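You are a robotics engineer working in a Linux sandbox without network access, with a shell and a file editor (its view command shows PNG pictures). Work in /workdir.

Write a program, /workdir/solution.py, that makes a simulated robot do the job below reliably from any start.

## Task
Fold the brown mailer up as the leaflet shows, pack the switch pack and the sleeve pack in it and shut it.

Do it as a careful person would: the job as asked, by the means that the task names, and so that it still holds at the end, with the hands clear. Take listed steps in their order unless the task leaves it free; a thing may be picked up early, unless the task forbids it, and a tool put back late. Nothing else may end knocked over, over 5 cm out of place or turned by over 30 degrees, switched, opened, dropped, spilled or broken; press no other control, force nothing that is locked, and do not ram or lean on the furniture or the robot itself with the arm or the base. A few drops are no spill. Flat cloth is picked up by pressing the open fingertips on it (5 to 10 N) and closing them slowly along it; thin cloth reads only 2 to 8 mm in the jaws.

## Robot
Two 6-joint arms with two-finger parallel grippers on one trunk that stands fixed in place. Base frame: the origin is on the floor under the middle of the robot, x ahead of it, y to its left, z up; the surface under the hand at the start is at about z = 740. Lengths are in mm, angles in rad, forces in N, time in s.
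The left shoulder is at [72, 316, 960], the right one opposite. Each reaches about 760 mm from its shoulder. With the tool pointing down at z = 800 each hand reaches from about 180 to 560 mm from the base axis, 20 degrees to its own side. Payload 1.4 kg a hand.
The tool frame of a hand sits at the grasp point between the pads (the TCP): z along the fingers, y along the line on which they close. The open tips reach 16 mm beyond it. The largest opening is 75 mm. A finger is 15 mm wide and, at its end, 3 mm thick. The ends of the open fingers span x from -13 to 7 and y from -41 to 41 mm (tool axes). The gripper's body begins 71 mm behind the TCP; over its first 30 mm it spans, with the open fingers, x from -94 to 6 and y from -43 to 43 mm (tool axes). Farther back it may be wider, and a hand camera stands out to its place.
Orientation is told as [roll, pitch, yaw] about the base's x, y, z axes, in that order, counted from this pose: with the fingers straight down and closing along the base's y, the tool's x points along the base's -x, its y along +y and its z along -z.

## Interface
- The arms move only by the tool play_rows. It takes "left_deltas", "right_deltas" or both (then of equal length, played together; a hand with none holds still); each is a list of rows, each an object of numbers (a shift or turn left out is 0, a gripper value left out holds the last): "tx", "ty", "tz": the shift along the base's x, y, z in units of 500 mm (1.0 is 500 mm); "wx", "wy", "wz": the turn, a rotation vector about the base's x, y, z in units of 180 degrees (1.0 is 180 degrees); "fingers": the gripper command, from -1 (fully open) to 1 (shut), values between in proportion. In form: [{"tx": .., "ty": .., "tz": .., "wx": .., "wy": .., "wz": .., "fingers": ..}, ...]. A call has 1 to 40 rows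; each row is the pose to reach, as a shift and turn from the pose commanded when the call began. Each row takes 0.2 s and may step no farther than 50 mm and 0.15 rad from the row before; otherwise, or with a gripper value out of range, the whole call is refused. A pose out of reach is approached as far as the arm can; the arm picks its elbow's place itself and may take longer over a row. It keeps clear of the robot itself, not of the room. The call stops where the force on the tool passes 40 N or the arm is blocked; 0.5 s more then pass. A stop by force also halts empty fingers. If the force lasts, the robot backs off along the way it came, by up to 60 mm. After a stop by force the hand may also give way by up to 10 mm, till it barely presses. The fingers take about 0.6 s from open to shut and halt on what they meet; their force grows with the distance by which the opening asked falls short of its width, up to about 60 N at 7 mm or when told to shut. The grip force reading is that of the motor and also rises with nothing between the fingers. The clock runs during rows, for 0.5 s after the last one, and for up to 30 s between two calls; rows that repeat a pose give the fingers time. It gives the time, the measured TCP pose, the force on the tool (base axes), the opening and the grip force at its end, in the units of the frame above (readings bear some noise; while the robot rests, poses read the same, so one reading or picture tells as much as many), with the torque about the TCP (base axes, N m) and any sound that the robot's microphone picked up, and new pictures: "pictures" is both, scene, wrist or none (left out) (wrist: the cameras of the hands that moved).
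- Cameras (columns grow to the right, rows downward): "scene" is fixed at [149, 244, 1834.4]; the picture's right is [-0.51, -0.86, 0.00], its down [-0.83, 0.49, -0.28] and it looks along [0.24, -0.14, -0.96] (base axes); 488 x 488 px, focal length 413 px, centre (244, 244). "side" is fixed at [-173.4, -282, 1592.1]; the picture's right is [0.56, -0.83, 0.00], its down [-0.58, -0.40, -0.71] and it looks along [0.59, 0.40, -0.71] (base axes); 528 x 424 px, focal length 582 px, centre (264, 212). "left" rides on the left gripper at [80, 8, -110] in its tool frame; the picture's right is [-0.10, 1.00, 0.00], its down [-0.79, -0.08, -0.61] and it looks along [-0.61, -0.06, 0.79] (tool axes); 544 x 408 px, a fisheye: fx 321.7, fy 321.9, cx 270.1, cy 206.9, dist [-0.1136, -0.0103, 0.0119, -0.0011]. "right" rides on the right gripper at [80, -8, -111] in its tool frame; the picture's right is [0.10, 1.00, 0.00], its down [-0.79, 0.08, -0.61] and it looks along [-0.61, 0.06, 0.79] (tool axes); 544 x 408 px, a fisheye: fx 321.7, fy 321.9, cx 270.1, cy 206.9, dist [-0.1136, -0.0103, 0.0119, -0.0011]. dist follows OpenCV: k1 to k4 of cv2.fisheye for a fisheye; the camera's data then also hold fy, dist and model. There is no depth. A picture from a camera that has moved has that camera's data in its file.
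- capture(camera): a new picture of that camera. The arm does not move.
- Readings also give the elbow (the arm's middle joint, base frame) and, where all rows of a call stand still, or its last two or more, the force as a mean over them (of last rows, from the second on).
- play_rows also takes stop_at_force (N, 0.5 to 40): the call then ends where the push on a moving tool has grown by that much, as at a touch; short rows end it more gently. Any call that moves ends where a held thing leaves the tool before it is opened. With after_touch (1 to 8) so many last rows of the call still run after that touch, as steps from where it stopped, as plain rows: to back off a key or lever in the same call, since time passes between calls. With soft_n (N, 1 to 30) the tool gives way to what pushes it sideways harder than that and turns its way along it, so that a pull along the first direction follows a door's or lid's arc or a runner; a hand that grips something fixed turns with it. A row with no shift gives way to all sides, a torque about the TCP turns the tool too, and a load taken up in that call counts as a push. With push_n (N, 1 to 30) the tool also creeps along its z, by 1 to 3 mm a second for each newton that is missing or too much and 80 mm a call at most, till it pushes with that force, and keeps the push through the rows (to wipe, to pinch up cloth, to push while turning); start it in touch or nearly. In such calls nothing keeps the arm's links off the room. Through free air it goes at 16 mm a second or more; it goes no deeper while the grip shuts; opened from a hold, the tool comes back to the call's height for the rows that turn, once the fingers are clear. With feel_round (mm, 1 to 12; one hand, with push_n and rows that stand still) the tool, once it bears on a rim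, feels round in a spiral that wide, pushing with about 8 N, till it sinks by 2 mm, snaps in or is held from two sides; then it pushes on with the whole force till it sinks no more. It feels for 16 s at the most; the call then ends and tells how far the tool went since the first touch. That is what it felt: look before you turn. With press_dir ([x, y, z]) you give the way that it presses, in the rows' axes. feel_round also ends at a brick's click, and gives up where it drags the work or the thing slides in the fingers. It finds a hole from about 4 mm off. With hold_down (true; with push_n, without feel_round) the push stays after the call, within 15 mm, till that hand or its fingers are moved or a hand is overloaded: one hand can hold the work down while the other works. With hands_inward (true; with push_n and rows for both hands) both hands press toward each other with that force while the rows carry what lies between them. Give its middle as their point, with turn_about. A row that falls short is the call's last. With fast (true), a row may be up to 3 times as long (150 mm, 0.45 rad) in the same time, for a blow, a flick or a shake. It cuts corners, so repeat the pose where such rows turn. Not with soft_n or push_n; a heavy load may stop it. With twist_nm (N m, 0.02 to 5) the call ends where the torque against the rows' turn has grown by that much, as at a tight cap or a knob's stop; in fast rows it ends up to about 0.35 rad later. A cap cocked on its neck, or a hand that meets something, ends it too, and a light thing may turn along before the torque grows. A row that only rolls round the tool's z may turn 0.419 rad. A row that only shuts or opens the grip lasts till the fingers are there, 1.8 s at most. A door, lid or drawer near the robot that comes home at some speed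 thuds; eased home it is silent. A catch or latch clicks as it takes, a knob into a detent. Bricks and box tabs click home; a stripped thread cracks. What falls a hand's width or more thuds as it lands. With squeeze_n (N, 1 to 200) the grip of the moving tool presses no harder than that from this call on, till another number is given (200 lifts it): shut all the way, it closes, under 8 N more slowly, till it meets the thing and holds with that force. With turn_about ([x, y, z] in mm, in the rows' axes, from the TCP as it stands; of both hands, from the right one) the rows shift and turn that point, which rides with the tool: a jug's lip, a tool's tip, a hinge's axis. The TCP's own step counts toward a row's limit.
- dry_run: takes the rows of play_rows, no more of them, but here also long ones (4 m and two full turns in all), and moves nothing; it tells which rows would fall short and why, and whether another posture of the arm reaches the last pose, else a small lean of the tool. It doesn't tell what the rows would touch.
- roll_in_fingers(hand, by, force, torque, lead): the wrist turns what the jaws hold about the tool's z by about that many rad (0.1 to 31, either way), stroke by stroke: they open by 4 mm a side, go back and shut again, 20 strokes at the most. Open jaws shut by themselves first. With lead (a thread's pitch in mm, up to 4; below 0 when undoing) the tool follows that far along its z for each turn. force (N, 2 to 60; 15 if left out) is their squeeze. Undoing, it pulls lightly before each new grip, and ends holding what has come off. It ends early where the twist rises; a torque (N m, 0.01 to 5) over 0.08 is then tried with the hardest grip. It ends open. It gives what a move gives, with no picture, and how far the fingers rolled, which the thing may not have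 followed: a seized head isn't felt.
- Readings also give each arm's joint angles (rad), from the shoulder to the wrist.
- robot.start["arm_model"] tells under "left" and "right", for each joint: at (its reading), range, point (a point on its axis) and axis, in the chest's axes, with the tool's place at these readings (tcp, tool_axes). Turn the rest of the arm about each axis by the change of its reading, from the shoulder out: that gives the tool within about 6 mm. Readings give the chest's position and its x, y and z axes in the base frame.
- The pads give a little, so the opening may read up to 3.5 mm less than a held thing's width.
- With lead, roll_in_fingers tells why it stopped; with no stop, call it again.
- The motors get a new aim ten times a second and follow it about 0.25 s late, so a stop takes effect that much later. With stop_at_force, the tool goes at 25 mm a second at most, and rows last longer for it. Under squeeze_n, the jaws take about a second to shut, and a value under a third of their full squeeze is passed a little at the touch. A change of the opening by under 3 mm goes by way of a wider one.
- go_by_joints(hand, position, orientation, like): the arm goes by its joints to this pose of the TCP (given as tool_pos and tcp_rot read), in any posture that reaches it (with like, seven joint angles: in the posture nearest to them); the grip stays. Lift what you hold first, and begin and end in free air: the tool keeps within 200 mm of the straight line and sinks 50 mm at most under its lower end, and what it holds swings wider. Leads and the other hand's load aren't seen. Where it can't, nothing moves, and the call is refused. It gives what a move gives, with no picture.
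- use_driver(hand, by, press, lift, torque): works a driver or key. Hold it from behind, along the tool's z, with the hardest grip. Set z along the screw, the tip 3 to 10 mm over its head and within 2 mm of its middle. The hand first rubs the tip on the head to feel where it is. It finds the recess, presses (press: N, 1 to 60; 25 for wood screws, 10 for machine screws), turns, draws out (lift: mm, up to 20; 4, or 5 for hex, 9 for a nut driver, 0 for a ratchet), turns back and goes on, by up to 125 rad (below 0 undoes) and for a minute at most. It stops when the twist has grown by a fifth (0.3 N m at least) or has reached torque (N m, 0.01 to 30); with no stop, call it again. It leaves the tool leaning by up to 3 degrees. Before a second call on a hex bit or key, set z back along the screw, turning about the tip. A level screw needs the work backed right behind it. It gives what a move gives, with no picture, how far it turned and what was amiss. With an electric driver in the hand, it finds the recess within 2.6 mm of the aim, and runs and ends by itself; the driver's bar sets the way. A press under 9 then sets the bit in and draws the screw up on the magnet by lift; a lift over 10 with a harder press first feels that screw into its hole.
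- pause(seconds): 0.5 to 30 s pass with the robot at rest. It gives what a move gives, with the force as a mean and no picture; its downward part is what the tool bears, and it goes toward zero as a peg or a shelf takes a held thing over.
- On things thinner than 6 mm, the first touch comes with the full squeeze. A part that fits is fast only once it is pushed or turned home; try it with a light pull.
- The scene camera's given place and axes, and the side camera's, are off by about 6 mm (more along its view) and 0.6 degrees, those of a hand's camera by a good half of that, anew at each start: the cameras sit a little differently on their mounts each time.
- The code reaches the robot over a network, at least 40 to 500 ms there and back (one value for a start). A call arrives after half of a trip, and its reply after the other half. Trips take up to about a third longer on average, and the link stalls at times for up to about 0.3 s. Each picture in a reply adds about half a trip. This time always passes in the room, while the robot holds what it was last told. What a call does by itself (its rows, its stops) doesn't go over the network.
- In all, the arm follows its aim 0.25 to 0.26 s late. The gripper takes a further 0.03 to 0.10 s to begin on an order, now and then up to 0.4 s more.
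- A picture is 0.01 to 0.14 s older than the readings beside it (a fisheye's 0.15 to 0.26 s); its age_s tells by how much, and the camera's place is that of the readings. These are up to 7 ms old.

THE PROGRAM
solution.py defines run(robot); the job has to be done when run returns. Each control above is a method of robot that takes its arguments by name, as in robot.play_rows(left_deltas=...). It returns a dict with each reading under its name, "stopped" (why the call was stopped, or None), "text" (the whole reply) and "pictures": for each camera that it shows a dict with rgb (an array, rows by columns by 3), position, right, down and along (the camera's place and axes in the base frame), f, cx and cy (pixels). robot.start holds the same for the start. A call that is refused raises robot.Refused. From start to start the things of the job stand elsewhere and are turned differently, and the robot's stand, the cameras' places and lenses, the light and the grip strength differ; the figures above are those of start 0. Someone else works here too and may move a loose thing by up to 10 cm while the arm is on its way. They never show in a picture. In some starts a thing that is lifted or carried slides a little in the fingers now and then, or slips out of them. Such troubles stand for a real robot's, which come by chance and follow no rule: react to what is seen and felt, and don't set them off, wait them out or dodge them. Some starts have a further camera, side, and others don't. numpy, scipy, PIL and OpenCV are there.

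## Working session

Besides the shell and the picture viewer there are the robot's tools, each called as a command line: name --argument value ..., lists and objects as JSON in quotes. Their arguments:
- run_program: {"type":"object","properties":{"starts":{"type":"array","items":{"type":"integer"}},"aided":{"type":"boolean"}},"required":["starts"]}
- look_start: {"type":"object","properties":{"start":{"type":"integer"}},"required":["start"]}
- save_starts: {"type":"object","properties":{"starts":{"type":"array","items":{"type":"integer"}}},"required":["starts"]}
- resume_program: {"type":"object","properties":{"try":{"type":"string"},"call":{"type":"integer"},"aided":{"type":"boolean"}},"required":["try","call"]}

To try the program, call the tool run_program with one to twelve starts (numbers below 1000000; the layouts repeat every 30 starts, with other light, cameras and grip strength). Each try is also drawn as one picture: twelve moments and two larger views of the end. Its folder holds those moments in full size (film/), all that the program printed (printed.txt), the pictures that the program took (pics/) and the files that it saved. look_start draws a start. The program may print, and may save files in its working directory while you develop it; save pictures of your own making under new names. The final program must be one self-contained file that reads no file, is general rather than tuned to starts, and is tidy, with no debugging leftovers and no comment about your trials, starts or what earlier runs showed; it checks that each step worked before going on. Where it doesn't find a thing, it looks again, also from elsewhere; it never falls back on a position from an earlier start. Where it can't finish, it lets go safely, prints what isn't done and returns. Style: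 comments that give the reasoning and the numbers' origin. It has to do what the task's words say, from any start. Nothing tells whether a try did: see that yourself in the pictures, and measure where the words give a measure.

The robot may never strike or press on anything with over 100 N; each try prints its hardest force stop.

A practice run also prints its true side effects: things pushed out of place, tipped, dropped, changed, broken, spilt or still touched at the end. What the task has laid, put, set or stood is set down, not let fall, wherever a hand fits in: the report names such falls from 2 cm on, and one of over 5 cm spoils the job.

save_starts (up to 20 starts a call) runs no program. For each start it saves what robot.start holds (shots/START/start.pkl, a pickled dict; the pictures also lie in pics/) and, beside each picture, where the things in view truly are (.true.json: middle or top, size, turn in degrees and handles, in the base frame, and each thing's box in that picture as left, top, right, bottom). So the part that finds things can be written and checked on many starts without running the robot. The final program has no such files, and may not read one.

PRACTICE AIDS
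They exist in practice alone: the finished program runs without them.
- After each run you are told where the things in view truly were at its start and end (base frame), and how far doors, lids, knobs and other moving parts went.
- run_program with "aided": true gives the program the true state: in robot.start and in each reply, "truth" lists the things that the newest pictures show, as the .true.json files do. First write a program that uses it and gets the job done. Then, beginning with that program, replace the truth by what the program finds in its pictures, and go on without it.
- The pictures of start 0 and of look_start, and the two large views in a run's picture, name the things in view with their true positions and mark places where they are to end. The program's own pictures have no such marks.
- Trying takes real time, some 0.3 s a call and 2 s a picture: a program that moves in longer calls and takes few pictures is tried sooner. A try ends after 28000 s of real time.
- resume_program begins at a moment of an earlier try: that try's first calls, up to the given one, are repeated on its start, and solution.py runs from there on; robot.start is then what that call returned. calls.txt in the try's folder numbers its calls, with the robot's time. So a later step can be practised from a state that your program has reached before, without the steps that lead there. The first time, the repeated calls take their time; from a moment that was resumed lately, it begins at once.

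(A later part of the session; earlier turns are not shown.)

```bash
cd /workdir; cat src/d_rig.py
```

```text
class Trouble(Exception):
    """A step did not work."""


# Boxes round the upper arm, the forearm and the two wrist links: link, lower corner, upper corner.
ARM_BOXES = ((1, (-40, -45, -40), (40, 45, 305)), (2, (-40, -40, 20), (280, 40, 100)),
             (3, (-32, -33, -32), (105, 33, 94)), (4, (-32, -32, -32), (70, 32, 40)))


def lattice(low, high, step=1e9):
    """Points all through a box, its corners at least."""
    axes = [np.linspace(a, b, 2 + int((b - a) / step)) for a, b in zip(low, high)]
    return np.stack(np.meshgrid(*axes, indexing="ij"), -1).reshape(-1, 3)


def arm_solids(links):
    return [apply(links[k], lattice(low, high)) for k, low, high in ARM_BOXES]


def crust(solids):
    """Points on and between the corners of these solids."""
    solids, s = np.array(solids), np.array([0, 0.25, 0.5])[:, None]
    return (solids[:, :, None, None] * s + solids[:, None, :, None] * (1 - s)).reshape(-1, 3)


@functools.lru_cache(None)
def hand_planes(opening):
    planes = [np.unique(ConvexHull(solid).equations.round(4), axis=0) for solid in hand_solids(opening)]
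    return np.array([np.resize(p, (10, 4)) for p in planes])


class Arm:
    """One arm: its last readings and the pose that it was last told."""
    load = None     # what it carries: that thing's pose in the tool frame and its half sizes
    task = None     # what it does in touch with something, if anything
    way_out = None  # how it lets go of that: an opening and a shift in the tool's axes
    bound = 525     # how far out to its side any part of it may go; this much it needs to work at all
    doubt = 0.5     # how far a new estimate of the commanded pose is to replace the old one

    def __init__(self, hand, world, start):
        self.hand, self.world = hand, world
        self.sign, self.tag = SIGN[hand], hand[0].upper()
        self.told = read_pose(start, hand)
        self.lag = np.zeros(6)
        self.trim = np.zeros(6)
        self.force = np.zeros(3)
        self.read(start)
        self.goal = self.now()

    def read(self, reply):
        self.q = read_joints(reply, self.hand)
        self.opening = reply[self.hand + "_opening"]
        self.felt = np.array(reply[self.hand + "_ft_force"], float)

    def strain(self):
        q = joints_for(self.hand, self.told)
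        return np.zeros(6) if q is None else q - self.q

    def resync(self):
        """Rows are steps from a commanded pose that no reply tells, and a stop changes it. But a free arm
        trails it only by the friction of its joints, which shows where it is."""
        strain = DRAG * self.lag + SAG * weight_torques(self.hand, chain(self.hand, self.q)) / STIFF
        self.told = between(self.told, chain(self.hand, self.q + strain)[-1], self.doubt)
        self.doubt = max(0.25, self.doubt / (1 + self.doubt))

    def now(self):
        return self.world.tool(self.hand, self.q, self.strain())

    def tip(self):
        return apply(self.now(), TIP)

    def miss(self):
        return self.tip() - apply(self.goal, TIP)

    def solids(self):
        return list(apply(self.now(), hand_solids(self.opening))) + arm_solids(chain(self.hand, self.q))

    def room(self, T):
        """How far (rad) the joints stay from their ends at this pose; below 0 out of reach."""
        q = self.world.true_joints(self.hand, T)
        if q is None:
            return -1.0
        q = q - rad(self.world.x[World.AT[self.hand]][:6])
        return min((q - LIMITS[:, 0]).min(), (LIMITS[:, 1] - q).min())

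    def clearance(self, T, openings, points, table=TABLE):
        """How far the arm at T and its load stay from these points, the table and the robot's own mount."""
        q = self.world.true_joints(self.hand, T)
        if q is None:
            return -99.0
        links = chain(self.hand, q)
        links = T @ inv(links[-1]) @ np.array(links)
        corners = np.array([*apply(T, hand_solids(max(openings))), *arm_solids(links)[:0:-1]])
        p = crust(corners[10:-1])
        gaps = [corners[..., 2].min() - table, self.bound - (self.sign * corners[..., 1]).max(),
                np.maximum(p[:, 0] - 160, abs(p[:, 2] - 865) - 35).min()]
        p = apply(inv(T), points)
        p = p[(abs(p - (7, 0, -92)) < (140, 100, 148)).all(1)]
        for planes in map(hand_planes, openings) if len(p) else ():
            gaps.append((planes[..., :3] @ p.T + planes[..., 3:]).max(1).min())
        high = points[points[:, 2] > TABLE + 50]
        boxes = [(links[k], lower, upper, high) for k, lower, upper in ARM_BOXES[1:] if len(high)]
        if self.load is not None:
            seat, half = self.load
            boxes.append((T @ seat, -half, half, points))
            gaps.append(apply(T @ seat, lattice(-half, half))[:, 2].min() - table)
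        for frame, lower, upper, near in boxes:
            p = apply(inv(frame), near)
            gaps.append(np.maximum(lower - p, p - upper).max(1).min())
        return min(gaps)

    def order(self, T, force):
        """The pose to command so that the tool comes to T and pushes with this force."""
        q, before = self.world.true_joints(self.hand, T), self.world.true_joints(self.hand, self.goal)
        if q is None:
            raise Trouble(f"the {self.hand} hand can't reach {T[:3, 3].round()}")
        if before is not None:
            self.lag = np.clip(self.lag + (q - before) / rad(0.15), -1, 1)
        links = chain(self.hand, q)
        J = jacobian(self.hand, links, apply(T, TIP))
        bend = J @ force / STIFF
        # The robot calls the arm blocked when it trails its command by some 12 cm: push less than that takes.
        bend /= max(1, np.linalg.norm(bend @ J) / 0.1)
        strain = bend + SAG * weight_torques(self.hand, links) / STIFF + DRAG * self.lag
        self.goal, self.force = T, np.array(force, float)
        q = self.world.reading_for(self.hand, q, strain) + strain + self.trim
        inside = np.clip(q, LIMITS[:, 0] + 0.02, LIMITS[:, 1] - 0.02)
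        if abs(inside - q).max() > 0.12:
            raise Trouble(f"the {self.hand} arm can't take the posture {q.round(2)} for {T[:3, 3].round()}")
        return chain(self.hand, inside)[-1]

    def line(self, *stops, speed=80.0):
        """Rows (pose, force, opening) that take the fingertip straight from stop to stop at this speed (mm/s)."""
        rows, A, before = [], self.goal @ pose(None, TIP), self.force
        for stop in stops:
            stop = stop if isinstance(stop, dict) else {"to": stop}
            B = stop["to"] @ pose(None, TIP) if "to" in stop else A
            force = np.array(stop.get("force", (0, 0, 0)), float)
            step = stop.get("speed", speed) * 0.2
            n = int(np.ceil(max(stop.get("rows", 1), np.linalg.norm(B[:3, 3] - A[:3, 3]) / step,
                                np.linalg.norm(rotvec(B[:3, :3] @ A[:3, :3].T)) / 0.11,
                                np.linalg.norm(force - before) / 4)))
            rows += [(between(A, B, k / n) @ pose(None, -TIP), before + (force - before) * k / n, stop.get("open"))
                     for k in range(1, n + 1)]
            A, before = B, force
        return rows


class Rig:
    """The robot, seen through the calibration."""

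    def __init__(self, robot):
        self.robot, self.world = robot, World()
        self.arms = {h: Arm(h, self.world, robot.start) for h in HANDS}
        self.left, self.right = self.arms.values()
        self.fixed = [c for c in ("scene", "side") if c in robot.start["pictures"]]
        self.given_mount = {h: inv(read_pose(robot.start, h)) @ View(h, robot.start["pictures"][h]).given
                            for h in HANDS}
        self.world.mount = dict(self.given_mount)
        self.heard, self.things = "", {}

    def play(self, plans, **options):
        """Play the rows of one arm or of both ({arm: rows}); the shorter plan waits at its end."""
        count = max(len(rows) for rows in plans.values())
        before = {arm: (arm.goal, arm.force, arm.lag) for arm in plans}
        try:
            steps = [{arm: (arm.order(T, force), opening) for arm, plan in plans.items()
                      for T, force, opening in [plan[min(k, len(plan) - 1)]]} for k in range(count)]
        except Trouble:
            for arm in plans:
                arm.goal, arm.force, arm.lag = before[arm]
            raise
        held = {arm: (arm.told, None) for arm in self.arms.values() if arm not in plans}
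        for _ in range(4):
            steps, why = self._play_steps(steps, options)
            if not why:
                return
            # A fingertip that skips on the table trips the force limit for an instant; that drops the
            # commands of both hands. With no load left, the rest of the move is taken up again.
            # So it is when a flap that was only pushed along gets away from the fingers.
            harmless = "limit" in why or "left the tool" in why and all(arm.load is None for arm in plans)
            if not harmless or max(np.linalg.norm(arm.felt) for arm in self.arms.values()) > 25:
                break
            steps = [{**{arm: (arm.told, None) for arm in plans}, **held}] + [{**held, **step} for step in steps]
        for arm in self.arms.values():
            arm.goal, arm.force, arm.lag = arm.now(), np.zeros(3), np.zeros(6)
        raise Trouble(why)

    def _play_steps(self, steps, options):
        """Send the commands in calls of 40 rows; gives those that are left after a stop, and its reason."""
        fine, last = [], {arm: arm.told for arm in steps[0]}
        for step in steps:
            parts = int(np.ceil(max(max(np.linalg.norm(T[:3, 3] - last[a][:3, 3]) / 49, 0.5,
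                                        np.linalg.norm(rotvec(T[:3, :3] @ last[a][:3, :3].T)) / 0.147)
                                    for a, (T, _) in step.items())))
            fine += [{a: (between(last[a], T, j / parts), opening) for a, (T, opening) in step.items()}
                     for j in range(1, parts + 1)]
            last = {a: T for a, (T, _) in step.items()}
        for k in range(0, len(fine), 40):
            why = self._send(fine[k:k + 40], options)
            if why:
                row = re.search(r"row (\d+)", why)
                return fine[k + (max(int(row[1]) - 2, 0) if row else 0):], why
        return [], None

    def _send(self, steps, options):
        call = {}
        for arm in steps[0]:
            rows = call[arm.hand + "_deltas"] = []
            for T, opening in (step[arm] for step in steps):
                change = np.r_[(T[:3, 3] - arm.told[:3, 3]) / 500, rotvec(T[:3, :3] @ arm.told[:3, :3].T) / np.pi]
                rows.append(dict(zip(("tx", "ty", "tz", "wx", "wy", "wz"), map(float, change))))
                if opening is not None:
                    rows[-1]["fingers"] = float(1 - opening / 37.5)
        reply = self.robot.play_rows(**call, **options)
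        self.heard += reply["text"]
        why = reply["stopped"] or next((line for line in reply["text"].split("\n") if "out of reach" in line), None)
        for arm in self.arms.values():
            arm.read(reply)
            if reply["stopped"] or why and arm in steps[-1]:
                arm.told, arm.doubt = read_pose(reply, arm.hand), 0.9
            elif arm in steps[-1]:
                arm.told = steps[-1][arm][0]
        return why

    def move(self, arm, *stops, speed=80.0, **options):
        self.play({arm: arm.line(*stops, speed=speed)}, **options)

    def other(self, arm):
        return self.right if arm is self.left else self.left

    def card(self, **angles):
        """Points all over the mailer, folded as it is but for these creases."""
        return np.concatenate([apply(F, SKIN[name]) for name, F in self.world.panels(**angles).items()])

    def obstacles(self, arm):
        """Points on all that this arm must keep off: the mailer, the other things and the other arm."""
        other = np.unique((crust(self.other(arm).solids()) / 8).round(), axis=0) * 8
        return np.concatenate([self.card(), other, *self.things.values()])

    def route(self, arm, T, opening=None):
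        """Rows to T that keep clear of everything: two trees of postures grow from the ends till they meet."""
        if arm.room(T) < -0.05:
            raise Trouble(f"the {arm.hand} hand can't reach {T[:3, 3].round()}")
        points, ends = self.obstacles(arm), [self.world.true_joints(arm.hand, E) for E in (arm.goal, T)]
        widths = {round(arm.opening), round(arm.opening if opening is None else opening)}
        base = T @ inv(chain(arm.hand, ends[1])[-1])
        tight = [(apply(E, TIP), arm.clearance(E, widths, points)) for E in (arm.goal, T)]
        lever = np.array([400, 350, 350, 250, 200, 130])    # about the mm that the hand goes for each rad

        def far(a, b):
            return np.linalg.norm((a - b) * lever, axis=-1)

        def check(q):
            """The pose, its room, and what that lacks of 20 mm (the arm cuts corners), or less near a tight end."""
            P = base @ chain(arm.hand, q)[-1]
            free = arm.clearance(P, widths, points)
            return P, free, min(20, *(g + 0.12 * np.linalg.norm(apply(P, TIP) - p) for p, g in tight)) - free

        def reach(a, b, slack):
            """The postures on the straight way from a towards b, as far as it is free."""
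            way, free = [a], 0
            while far(way[-1], b) > 0.01:
                q = way[-1] + (b - way[-1]) * min(1, np.clip(free - 10, 12, 45) / far(way[-1], b))
                _, free, lack = check(q)
                if lack > slack:
                    break
                way.append(q)
            return way

        def grow(tree, target, slack):
            nearest = int(far(np.array([path[-1] for path in tree]), target).argmin())
            way = reach(tree[nearest][-1], target, slack)
            tree += [tree[nearest] + [q] for q in way[1:]]
            return tree[-1 if len(way) > 1 else nearest]
        trees, dice = [[[q]] for q in ends], np.random.default_rng(0)
        shifts = np.array([(0, 0, 0), (0, 0, 60), (0, 70, 20), (-60, 0, 30), (-30, 60, 120)]) * (1, SIGN[arm.hand], 1)
        first = [self.world.true_joints(arm.hand, pose(None, d) @ E) for d in shifts for E in (arm.goal, T)]
        for k in range(1200):
            slack = min(2 + k / 40, 11)
            target = first[k] if k < len(first) else None
            if target is None:
                target = (ends[k % 2] + (ends[1 - k % 2] - ends[k % 2]) * dice.random()
                          + dice.normal(0, (0.4, 0.5, 0.5, 0.4, 0.3, 0.3)))
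            if k > 1:
                target = np.clip(target, LIMITS[:, 0] + 0.12, LIMITS[:, 1] - 0.12)
            one = grow(trees[k % 2], target, slack)
            other = grow(trees[1 - k % 2], one[-1], slack)
            if far(one[-1], other[-1]) <= 0.01:
                break
        else:
            raise Trouble(f"the {arm.hand} hand finds no clear way to {T[:3, 3].round()}")
        way = (one + other[-2::-1])[::-1 if k % 2 else 1]
        for _ in range(8 * (len(way) - 2)):
            i, j = sorted(dice.integers(0, len(way) - 1, 2))
            a, b = (way[n] + (way[n + 1] - way[n]) * dice.choice(ways) for n, ways in ((i, (0, 0.5)), (j, (0.5, 1))))
            if i < j and far(reach(a, b, slack / 2)[-1], b) <= 0.01:
                way = way[:i + 1] + [a, b] + way[j + 1:]
                way = way[:1] + [q for p, q in zip(way, way[1:]) if far(p, q) > 0.01]
        # 170 mm/s in the open, and half of that where there is little room.
        rows, step = [], 17
        for a, b in zip(way, way[1:]):
            while far(a, b) > 0.01:
                a = a + (b - a) * min(1, step / far(a, b))
                P, free, _ = check(a)
                rows.append((P, np.zeros(3), opening))
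                step = 34 if free > 35 else 17
        return rows or [(T, np.zeros(3), opening)]

    def travel(self, arm, T, opening=None):
        rows = self.route(arm, T, opening)
        if len(rows) < 3 and opening is not None and abs(opening - arm.opening) > 3:
            rows += rows[-1:] * 2
        elif np.allclose(T, arm.goal, atol=0.1):
            return
        arm.trim = np.zeros(6)
        self.play({arm: rows})
        if len(rows) > 5 and arm.load is None:
            arm.resync()

    def settle(self, *arms, within=1.0):
        """Nudge free arms on till their fingertips are where they should be."""
        for _ in range(3):
            off = [arm for arm in arms if np.linalg.norm(arm.miss()) > within]
            if not off:
                break
            for arm in off:
                short = self.world.true_joints(arm.hand, arm.goal) - self.world.true_joints(arm.hand, arm.now())
                lag = np.clip(arm.lag + short / rad(0.15), -1, 1)
                arm.trim = np.clip(arm.trim + short * (0.8 - 0.2 * abs(lag - arm.lag)), -0.02, 0.02)
                arm.lag = lag
            self.play({arm: [(arm.goal, arm.force, None)] for arm in off})

    def wait(self, seconds):
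        while seconds > 0:
            self.robot.pause(seconds=min(seconds, 30))
            seconds -= 30

    def view(self, name):
        view = View(name, self.robot.capture(camera=name)["pictures"][name])
        if name in HANDS:
            arm = self.arms[name]
            q = joints_for(name, view.given @ inv(self.given_mount[name]))
            arm.q = arm.q if q is None else q
            view.joints, view.strain = arm.q, arm.strain()
        view.T = self.world.camera(view)
        for arm in self.arms.values():
            if arm.hand == name:
                view.hide(self.world.mount[name], hand_solids(arm.opening)[:11], 5)
            else:
                view.hide(view.T, arm.solids(), 6 if name in HANDS else 3)
        return view

    def look(self, *cameras, **options):
        self.views = [self.view(name) for name in cameras]
        return self.world.fit(self.views, **options)


def aim(yaw=0.0, lean=0.0, spin=0.0):
    """The tool's axes: spun about the fingers, which then lean so that they point towards `yaw`."""
    return turn(Z, yaw) @ turn(Y, -lean) @ turn(Z, spin) @ DOWN


def hand_at(point, R, at=TIP):
    """The tool pose with these axes that has its point `at` on `point`."""
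    return pose(R, np.array(point, float) - R @ at)


def low_corner(R, opening):
    """The point of the fingertips that meets a level surface first."""
    corners = np.array([(x, y * (opening / 2 + 2), 16) for x in (-5, 6) for y in (1, -1)])
    height = corners @ R[2]
    return corners[height < height.min() + 0.3].mean(0)
```

```bash
cd /workdir; bash dev/r.sh 072_start3 0 9 | cut -c1-150; cat dev/r.sh
```

```text
== 0 find the things
4 end 385,77,7 e(-4,6,0)  sw(399,-279,749),0 sl(617,483,748),0
ck 5 t12
== 1 measure the left arm
23 end 377,72,7 e(-12,1,0) 
ck 24 t41
== 2 measure the right arm
46 end 386,74,8 e(-3,3,1) 
ck 47 t75
== 3 lay the switch pack aside
57 set_down R (-56,-440,15) m(0,0,-1) op53.7 386,74,8 e(-3,3,1)  sw(386,-375,760),0
60 set_down R (-59,-439,4) m(-3,1,0) op53.7 386,74,8 e(-3,3,1)  sw(383,-374,749),0
63 set_down R (-60,-439,3) m(-4,1,-1) op61.5 386,74,8 e(-3,3,1) 
ck 66 t98
== 4 lay the sleeve pack aside
77 set_down L (206,376,14) m(0,-1,-2) op45.1 386,74,8 e(-3,3,1)  sl(549,470,759),0
80 set_down L (205,376,4) m(-1,-1,0) op45.1 386,74,8 e(-3,3,1)  sl(548,470,749),0
83 set_down L (203,376,2) m(-3,-1,-2) op54.1 386,74,8 e(-3,3,1) 
ck 86 t128
== 5 fold the back wall
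93 drag 0.94 395,31,36 e(-1,3,1) 
98 pry 0.97 394,31,36 e(-2,3,1) 
100 pry 0.91 393,33,36 e(-3,5,1) bL=13
102 pry 0.94 395,32,36 e(-1,4,1) 
104 pry 0.93 396,32,36 e(-0,4,1) bL=38
112 top L (57,99,31) m(-17,-3,1) op2.4 396,32,36 e(25,10,29) back=143 bL=-15 bR=-11 lid=-9 wL=-28
119 wall 0.91 405,36,16 e(-1,4,1) bL=6 bR=-8 wL=-17
ck 120 t235
== 6 lift the front wall
127 drag 0.94 446,6,20 e(-0,5,1) 
132 pry 0.96 446,5,20 e(-0,4,1) 
134 pry 0.99 446,5,19 e(0,4,0) fR=36
!!    # 136 stopped in row 6 (right hand): the force on the tool passed its limit at 40 N (the readings are from after the stop); the commanded pose i
143 top R (-65,-113,38) m(6,3,0) op2.0 446,5,19 e(-5,10,8) tilt3 back=75 fR=-10 front=101 oR=3
149 wall 0.95 442,-4,11 e(-1,4,1) fR=14
ck 150 t300
== 7 fold the front wall
157 drag 0.94 437,5,6 e(-1,4,1) oR=0
162 wall 0.86 438,6,6 e(-0,5,1) 
168 top L (-31,120,29) m(-3,2,-1) op2.8 438,6,6 e(-2,4,1) fL=-20 fR=-19 front=146
175 wall 0.82 440,7,6 e(-0,5,1) fL=-6 fR=-4/14 front=77
ck 176 t377
== 8 fold the left ears
184 drag 0.89 408,2,1 e(-1,4,1) fR=-4/13
191 ears 0.90 411,2,1 e(-1,4,1) fR=-4/13 lid=-0
195 top L (43,65,31) m(2,4,0) op0.2 411,2,1 e(-1,4,1) back=72 bL=144
201 top L (-41,64,30) m(0,2,-2) op0.2 411,2,1 e(-1,4,1) bL=86 fL=153
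205 ears 0.89 412,2,1 e(-0,4,1) fL=92 fR=-4/13
ck 206 t458
== 9 fold the right ears
214 ears 0.79 414,1,1 e(-1,3,1) fR=-4/12
218 top R (46,-65,33) m(3,-3,1) op0.2 414,1,1 e(-1,3,-0) bR=147
224 top R (-42,-63,29) m(-1,-2,-2) op0.2 414,1,1 e(-1,3,-0) bR=88 fR=154
228 ears 0.85 415,1,1 e(-0,3,0) fR=93/90
ck 229 t529
== 10 fold the right side wall
#!/bin/bash
# r.sh RUN [first step] [last step]
sed -n "/^== ${2:-0} /,/^== $(( ${3:-98} + 1 )) /p" /workdir/runs/$1*/report.txt | sed -E 's/fear/f/g; s/bear/b/g; s/outer/o/g; s/inner/i/g; s/ top([LR])/ t\1/g; s/wing([LR])/w\1/g; s/see:(fold_)?//; s/ t[0-9]+ / /; s/ +\|//' | cut -c1-200
```

```bash
cd /workdir; bash dev/r.sh 072_start19 10 10 | head -14; cat dev/v.py
```

```text
== 10 fold the right side wall
220 side 0.93 413,5,1 e(6,-4,-0) fL=91/86 fR=91/86 front=90
227 right_back 0.94 413,5,1 e(6,-4,-0) back=86 fL=91/86 fR=91/86
229 pry 0.91 413,6,1 e(5,-3,-0) fL=91/86 fR=91/86
231 pry 0.72 414,10,2 e(4,-2,-0) back=84/88 fL=91/86 fR=91/86 tR=4/7
233 pry 0.95 415,10,2 e(5,-2,0) fL=91/86 fR=91/86
235 pry 0.70 417,15,3 e(6,-0,-0) back=83/87 fL=91/86 fR=91/86 tR=6/12
240 latch R (-5,-92,12) m(2,-3,-1) op8.2 417,15,3 e(5,-1,-1) bR=90 iR=112 oR=90 tR=68
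243 latch R (-6,-90,12) m(1,-1,-1) op9.5 417,15,3 e(5,-1,-1) 
246 latch R (-6,-92,11) m(1,-3,-2) op8.9 417,15,3 e(5,-1,-1) 
249 side 0.85 418,12,3 e(6,-3,0) fL=91/87 iR=65/99 tR=42/81
!! fold the right side wall: the tabs do not click home
270 recover 0.69 418,13,3 e(6,-1,-0) bR=86/90 fL=91/86 iR=65/110 oR=51/62 tR=42/77
277 side 0.89 418,13,3 e(5,-2,-1) bL=87/92 fL=91/86 iR=65/110 tR=42/77
"""v.py RUN cols scale [crop=x0,y0,x1,y1] [m] tag:cam ...  -> dev/a.png ; m = overlay model"""
import sys,pickle; sys.path.insert(0,'/workdir/dev')
from q import *
def shots(run):
    f=open(glob.glob('/workdir/runs/%s*'%run)[0]+'/shots.pkl','rb'); out=[]
    while True:
        try: out.append(pickle.load(f))
        except EOFError: return out
def mkview(d):
    v=View.__new__(View); v.__dict__.update(d)
    if v.rgb.ndim<3: v.rgb=cv2.imdecode(v.rgb,1); v.hidden=cv2.imdecode(v.hidden,0)
    v.soft=cv2.GaussianBlur(v.rgb.astype(np.float32),(0,0),0.7); return v
def mkworld(s):
    w=World(); w.__dict__.update({k:(v.copy() if hasattr(v,'copy') else v) for k,v in s['world'].items()}); return w
def paint(v,w,sc,crop=None,model=True,label=""):
    im=cv2.resize(v.rgb[...,::-1],None,fx=sc,fy=sc,interpolation=cv2.INTER_CUBIC if sc>1 else cv2.INTER_AREA)
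    if model:
        F=w.panels()
        for n in NAMES:
            o=np.array(PANELS[n][3],float); o=np.concatenate([np.linspace(a,b,6) for a,b in zip(o,np.roll(o,-1,0))])
            cv2.polylines(im,[((v.project(v.T,apply(F[n],np.c_[o,np.zeros(len(o))]))+.5)*sc*8).astype(np.int32)],True,(0,255,255),1,cv2.LINE_AA,3)
    if crop is None and v.name not in HANDS:
        c=v.project(v.T,apply(w.floor(),(0,30,40))); r=210*v.f[0]/np.linalg.norm(v.T[:3,3]-w.floor()[:3,3])
        k=408/(2*r); im=cv2.warpAffine(im,np.array([[k,0,(272-c[0]*k)*sc],[0,k,(204-c[1]*k)*sc]]),(int(544*sc),int(408*sc)),flags=cv2.INTER_CUBIC)
    elif crop: im=im[int(crop[1]*sc):int(crop[3]*sc),int(crop[0]*sc):int(crop[2]*sc)].copy()
    cv2.putText(im,label,(3,12),0,0.45,(255,255,255),1,cv2.LINE_AA); return im
def sheet(ims,cols):
    h,w=max(i.shape[0] for i in ims),max(i.shape[1] for i in ims); S=np.zeros((h*-(-len(ims)//cols),w*cols,3),np.uint8)
    for k,i in enumerate(ims): S[k//cols*h:k//cols*h+i.shape[0],k%cols*w:k%cols*w+i.shape[1]]=i
    cv2.imwrite('/workdir/dev/a.png',S)
if __name__=="__main__":
    S=shots(sys.argv[1]); crop=None; model=False; ims=[]
    for a in sys.argv[4:]:
        if a=="m": model=not model
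        elif a.startswith("crop="): crop=eval(a[5:] or "None")
        else:
            t,c=a.split(":"); s,d=[(s,d) for s in S if t in (s['tag'],str(s['n'])) for d in s['views'] if d['name'].startswith(c)][-1]
            ims.append(paint(mkview(d),mkworld(s),float(sys.argv[3]),crop,model,a))
    sheet(ims,int(sys.argv[2]))
```

```bash
cd /workdir; cat src/b_model.py; ls runs | tail -30 | tr '\n' ' '
```

```text
HALF = 1.5


def _mirror(points):
    return [(-u, v) for u, v in reversed(points)]


def _flip(points):
    return [(u, -v) for u, v in reversed(points)]


def _panels():
    ear = [(90, 59.7), (138, 59.7), (142.3, 64), (142.3, 100), (117.5, 114), (90, 115.8)]
    wing = [(82, 121), (93, 123), (105, 130), (117, 142.3), (134, 166), (134, 202), (82, 221)]
    inner = [(220.5, 20), (223, 21), (223, 39), (220.5, 40), (220.5, 51), (161.1, 53.5)]
    tuck = [(77.5, 227), (77.5, 262), (74.8, 272), (67.5, 279.3), (57.5, 282)]
    front = [(4, -107.4), (9, -111), (11, -117.4), (90, -117.4), (90, -56.5)]

    def box(u0, u1, v0, v1):
        return [(u0, v0), (u1, v0), (u1, v1), (u0, v1)]
    out = {"floor": (None, (0, 0), X, box(-93.2, 93.2, -56.5, 56.5)),
           "front": ("floor", (0, -56.5), -X, front + _mirror(front)),
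           "back": ("floor", (0, 56.5), X, box(-90, 90, 56.5, 117.4)),
           "lid": ("back", (0, 117.4), X, box(-82, 82, 117.4, 227)),
           "tuck": ("lid", (0, 227), X, tuck + _mirror(tuck))}
    for s, tag in ((1, "R"), (-1, "L")):
        for name, parent, u, outline in (
                ("fear", "front", 90, _flip(ear)), ("bear", "back", 90, ear), ("wing", "lid", 82, wing),
                ("outer", "floor", 93.2, box(93.2, 154.2, -58, 58)),
                ("top", "outer" + tag, 154.2, box(154.2, 161.1, -53.5, 53.5)),
                ("inner", "top" + tag, 161.1, _flip(inner) + inner)):
            out[name + tag] = (parent, (s * u, 0), -s * Y, outline if s > 0 else _mirror(outline))
    return out


PANELS = _panels()
NAMES = list(PANELS)
OUTLINES = {name: np.concatenate([np.linspace((*a, 0), (*b, 0), 5)[1:] for a, b in zip(p[3], np.roll(p[3], -1, 0))])
            for name, p in PANELS.items()}
SLOTS = [[(s * 87 + a, t * 30 + b) for a, b in ((-2.2, -12), (-2.2, 12), (2.2, 12), (2.2, -12))]
         for s in (1, -1) for t in (1, -1)]


def _labels():
    im = np.full((1200, 1200), 255, np.uint8)
    for i, outline in [(i, p[3]) for i, p in enumerate(PANELS.values())] + [(255, s) for s in SLOTS]:
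        cv2.fillPoly(im, [np.round((np.array(outline) + 300) * 2).astype(np.int32)], i)
    return im


LABELS = _labels()


def panel_at(uv):
    k = np.clip(np.nan_to_num(uv + 300) * 2 + 0.5, 0, 1199).astype(int)
    return LABELS[k[..., 1], k[..., 0]]


def _rim():
    rows = []
    for i, outline in [(i, p[3]) for i, p in enumerate(PANELS.values())] + [(0, s) for s in SLOTS]:
        pts = np.array(outline, float)
        for a, b in zip(pts, np.roll(pts, -1, 0)):
            n, t = int(round(np.linalg.norm(b - a) / 5)), unit(b - a)
            for k in range(n):
                p = a + (b - a) * (k + 0.5) / n
                other = panel_at(p + 1.0 * np.array([t[1], -t[0]]))
                if other == 255 or other > i and PANELS[NAMES[other]][0] == NAMES[i]:
                    rows.append((i, other, *p, 0, *t, 0))
    rows = np.array(rows)
    return rows[:, 0].astype(int), rows[:, 1].astype(int), rows[:, 2:5], rows[:, 5:8]


RIM_PANEL, RIM_NEXT, RIM_AT, RIM_ALONG = _rim()


def _skin():
    grid = np.stack(np.meshgrid(np.arange(-224, 224, 7.0), np.arange(-118, 284, 7.0), [0.0]), -1).reshape(-1, 3)
    return {name: np.r_[grid[panel_at(grid[:, :2]) == i], RIM_AT[RIM_PANEL == i]] for i, name in enumerate(NAMES)}


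SKIN = _skin()


def frames(M, angles):
    out = {}
    for name, (parent, at, axis, _) in PANELS.items():
        if parent is None:
            out[name] = M
        else:
            R, p = from_rotvec(axis * rad(angles.get(name, 0.0))), np.array([*at, 0.0])
            out[name] = out[parent] @ pose(R, p - R @ p)
    return out


def hand_solids(opening):
    def slab(z, x0, x1, y0, y1):
        return [(x, y, z) for x in (x0, x1) for y in (y0, y1)]
    cuts = ((16, -5, 2.5), (-15, -26, 5.5), (-38, -45, 14), (-55, -70, 21), (-66, -94, 21), (-75, -94, 21))
    out = []
    for s in (1, -1):
        rings = [slab(z, x, 6, s * opening / 2, s * (opening / 2 + t)) for z, x, t in cuts]
        out += [a + b for a, b in zip(rings, rings[1:])]
    out += [slab(-68, -94, 6, -43, 43) + slab(-101, -94, 6, -43, 43),
            slab(-101, -74, -14, -30, 30) + slab(-200, -74, -14, -30, 30),
            slab(-112, -14, 80, -12, 12) + slab(-126, -14, 80, -12, 12),
            slab(-100, 74, 108, -21, 21) + slab(-138, 74, 108, -21, 21)]
    return np.array(out, float)
047_start26 048_start26 049_start26 050_start26 051_start26 052_start26 053_start26 054_start26 055_start26 056_start26 057_start26 058_start26 059_start26 060_start26 061_start26 062_start26 063_start26 064_start26 065_start26 066_start26 067_start26 068_start26 069_start26 070_start26 071_start0 071_start19 071_start26 071_start3 072_start19 072_start3 
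```

```bash
cd /workdir/dev; python3 v.py 072_start3 3 0.85 239:r 247:r 252:r 252:si 258:r 261:r; grep -n "def roll" -A32 h.py | cut -c1-220 | head -90
```

```text
95:def roll_pose(s,a,y,h,tilt,op,x=-7,lean=31):
96-    g=SIGN[a.hand]
97-    return dict(to=put(s,(x,g*y,h),turn(X,-g*tilt)@ori(0,lean,0),at=TIP-g*op/2*Y),open=op)
98:def roll(s,a,dbg=True):
99-    g=SIGN[a.hand]; t=a.hand[0].upper(); w=s.world
100-    P=lambda *k,**kw:{**roll_pose(s,a,*k),**kw}
101-    A=lambda th,tilt,op,r=100:P(93.2+r*np.cos(rad(th))+4*np.sin(rad(th)),1.5+r*np.sin(rad(th)),tilt,op)
102-    def b(tag):
103-        if dbg: brief(s,tag+t,a,"outer"+t,"top"+t,"inner"+t,"front","back","M",cams=["side",a.hand]); print("op",a.opening,"f",ii(a.felt),"click" in s.heard)
104-    s.heard=""
105-    s.travel(a,P(240,22,50,0)["to"],0); s.move(a,P(228,8,50,0),P(202,8,50,0),speed=60)
106-    s.move(a,A(15,50,0,105),A(30,45,0),A(45,38,0),*[A(th,np.interp(th,(45,95),(38,0)),np.interp(th,(45,95),(0,75))) for th in np.linspace(50,95,10)],speed=80)
107-    s.move(a,P(66,96,0,75),P(52,80,0,75),P(49,64,0,75),speed=60)
108-    s.move(a,P(51,45,0,69),P(56,35,0,58),P(62,30,0,48),speed=50); b("down")
109-def latch(s,a):
110-    g=SIGN[a.hand]; t=a.hand[0].upper(); w=s.world
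111-    P=lambda *k,**kw:{**roll_pose(s,a,*k),**kw}
112-    def b(tag): brief(s,tag+t,a,"outer"+t,"top"+t,"inner"+t,"front","back","M",cams=["side",a.hand]); print("op",a.opening,"f",ii(a.felt),"click" in s.heard)
113-    F=lambda y,z:fb(s,0,g*y,z)
114-    s.move(a,P(64,20,0,40,force=F(1,-2)),P(65,13,0,36,force=F(1,-2)),dict(rows=2,force=F(1,-2)),speed=40); b("near")
115-    s.move(a,P(74,13,0,22),P(80,13,0,15),P(89,13,0,0),dict(rows=4),speed=40); b("pinch")
116-    s.move(a,dict(rows=5,open=0),dict(rows=4,force=F(0,-12)),squeeze_n=4); b("push")
117-    s.move(a,dict(rows=4,open=0,force=F(0,-8)),squeeze_n=200); b("hard")
118-def front_pose(s,a,t,out=0):
119-    g=SIGN[a.hand]; w=s.world
120-    return w.panels(front=t)["front"]@inv(w.panels(front=90)["front"])@at(s,-56.5,g*38,30,-g*90,42,0)@pose(None,-out*Z)
121-def front_hold(s,a,t,F=8):
122-    t0=s.world["front"]; s.travel(a,front_pose(s,a,t0,60),30); s.move(a,front_pose(s,a,t0),speed=50)
123-    s.move(a,dict(open=0,rows=3),dict(rows=2),dict(to=front_pose(s,a,t),force=(0,0,-F),rows=4)); assert a.opening>1; s.world.expect(front=(t,3))
124-def ear_pose(s,a,t,e,out=0):
125-    g=SIGN[a.hand]; w=s.world; n="bear"+a.hand[0].upper()
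126-    return w.panels(back=t,**{n:e})[n]@inv(w.panels(back=90,**{n:90})[n])@at(s,33,g*90,28,0,42,0)@pose(None,-out*Z)
127-def ear_hold(s,a,t=90,F=6):
128-    w=s.world; n="bear"+a.hand[0].upper(); t0,e=w["back"],w[n]; s.travel(a,ear_pose(s,a,t0,e,55),30); s.move(a,ear_pose(s,a,t0,e),speed=50)
129-    s.move(a,dict(open=0,rows=3),dict(rows=2),*[ear_pose(s,a,k,e) for k in np.linspace(t0,t,4)],dict(force=(0,0,-F),rows=2)); assert a.opening>1; w.expect(back=(t,3))
130-def side_hold(s,a,F=8):
```

View /workdir/dev/a.png

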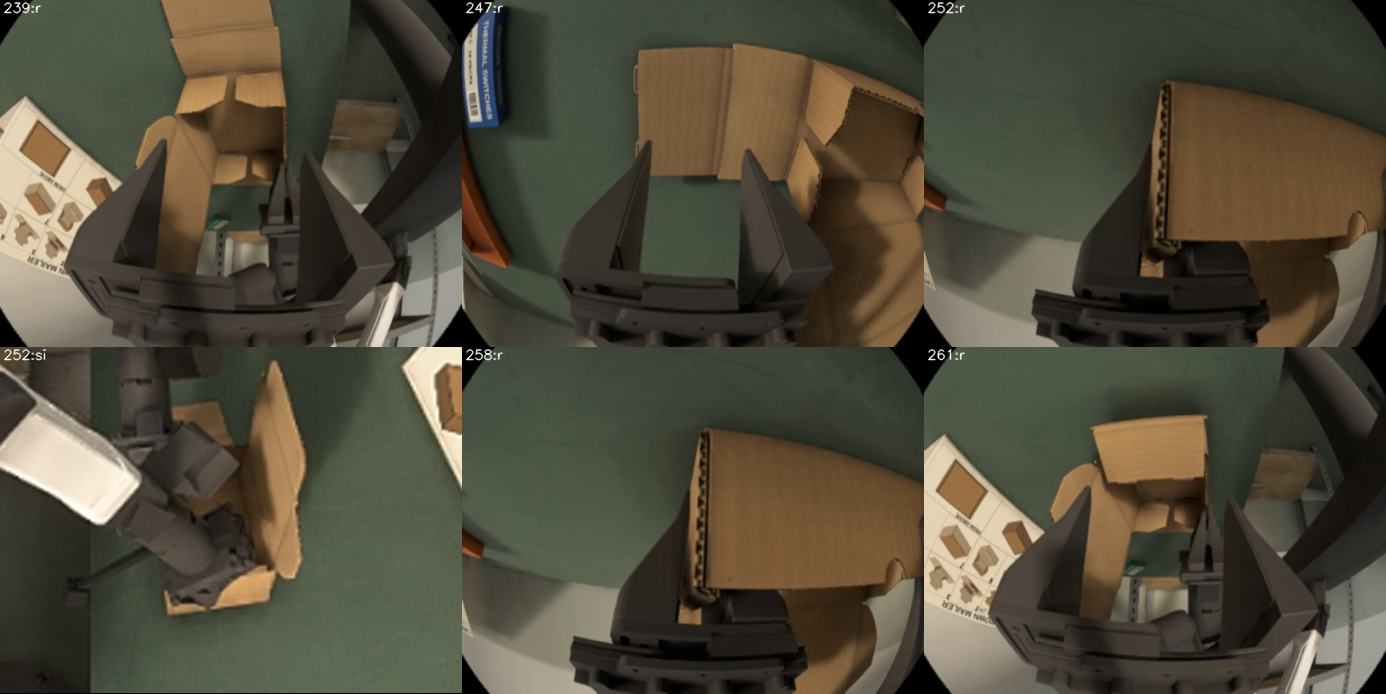

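```bash
cd /workdir; for r in 072_start3 072_start19; do grep " top " runs/$r/report.txt | head -3 | cut -c1-150; done; grep -E "^(109|110|111|165|166|167) " runs/072_start3/joints.txt | cut -c1-330; sed -n 1,40p src/a_kin.py | grep -n -E "LIMITS|STIFF|TIP|DRAG"; cd dev; python3 v.py 072_start3 2 1.1 112:si 112:l 168:si 168:l
```

```text
112 t191 top L (57,99,31) m(-17,-3,1) op2.4 | 396,32,36 e(25,10,29) back=143 bearL=-15 bearR=-11 lid=-9 wingL=-28
143 t286 top R (-65,-113,38) m(6,3,0) op2.0 | 446,5,19 e(-5,10,8) tilt3 back=75 fearR=-10 front=101 outerR=3
168 t333 top L (-31,120,29) m(-3,2,-1) op2.8 | 438,6,6 e(-2,4,1) fearL=-20 fearR=-19 front=146
108 t185 top L (60,101,29) m(-14,0,-1) op2.4 | 403,29,35 e(28,3,25) back=143 bearL=-16 bearR=-9 lid=-9 wingL=-30
138 t274 top R (-67,-111,38) m(5,4,-1) op2.2 | 444,7,21 e(-2,5,10) back=76 fearR=-8 front=103
156 t308 top L (-31,120,30) m(-2,2,0) op2.6 | 447,-5,10 e(5,-3,-0) fearL=-20 fearR=-14 front=146
109 r 10 | mv   2.98 -36.33  26.18  -1.09  10.94  24.12 | strain   0.21  -0.78   0.21   0.71   0.39   0.40 | lag   1.00  -1.00   1.00  -0.97   1.00   1.00 | short  -0.09  -0.11  -0.14   1.13   0.02  -0.03 | F   0.00   0.00   0.00 | felt   4.40   0.20   0.50 | miss   3.76   1.85  -0.78 | q   0.29   0.36   1.62   1.03   1.13  -1.1
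110 l 35 | mv  18.51 -25.32  81.42 -126.91  14.15 -105.65 | strain   0.49   2.90   0.92  11.70   7.03  -2.28 | lag   1.00   1.00   1.00  -1.00   1.00  -1.00 | short   0.24   0.01  -0.96   1.22   5.77  -4.50 | F   0.00   0.00  -9.00 | felt  -0.40   4.30  16.20 | miss -13.64 -13.19   1.42 | q   0.34   0.59   2.86  -1.25   1.09  -1
165 l  5 | mv   0.00   0.29   0.00  -0.80   0.23  -0.06 | strain   0.22  -0.01  -0.43   0.63  -0.07   0.16 | lag   1.00   1.00  -1.00  -1.00   1.00   1.00 | short  -0.08  -0.74   0.13   1.04  -0.46  -0.35 | F   0.00   0.00   0.00 | felt  -1.30   2.50   2.80 | miss   1.94   0.18  -0.84 | q   0.40   0.48   2.87  -1.13   1.00  -1.2
166 l 28 | mv -12.95  30.42 -81.93 120.26 -18.62  32.09 | strain  -0.39   3.04  -0.16  -4.73   5.29   2.81 | lag  -1.00   1.00  -1.00   1.00  -1.00   1.00 | short  -0.13   0.18  -0.31  -0.67  -0.27   4.21 | F   0.00   0.00  -9.00 | felt -10.90   0.80  11.80 | miss  -2.37   1.67  -1.64 | q   0.17   1.01   1.44   0.97   0.68  -0.6
```

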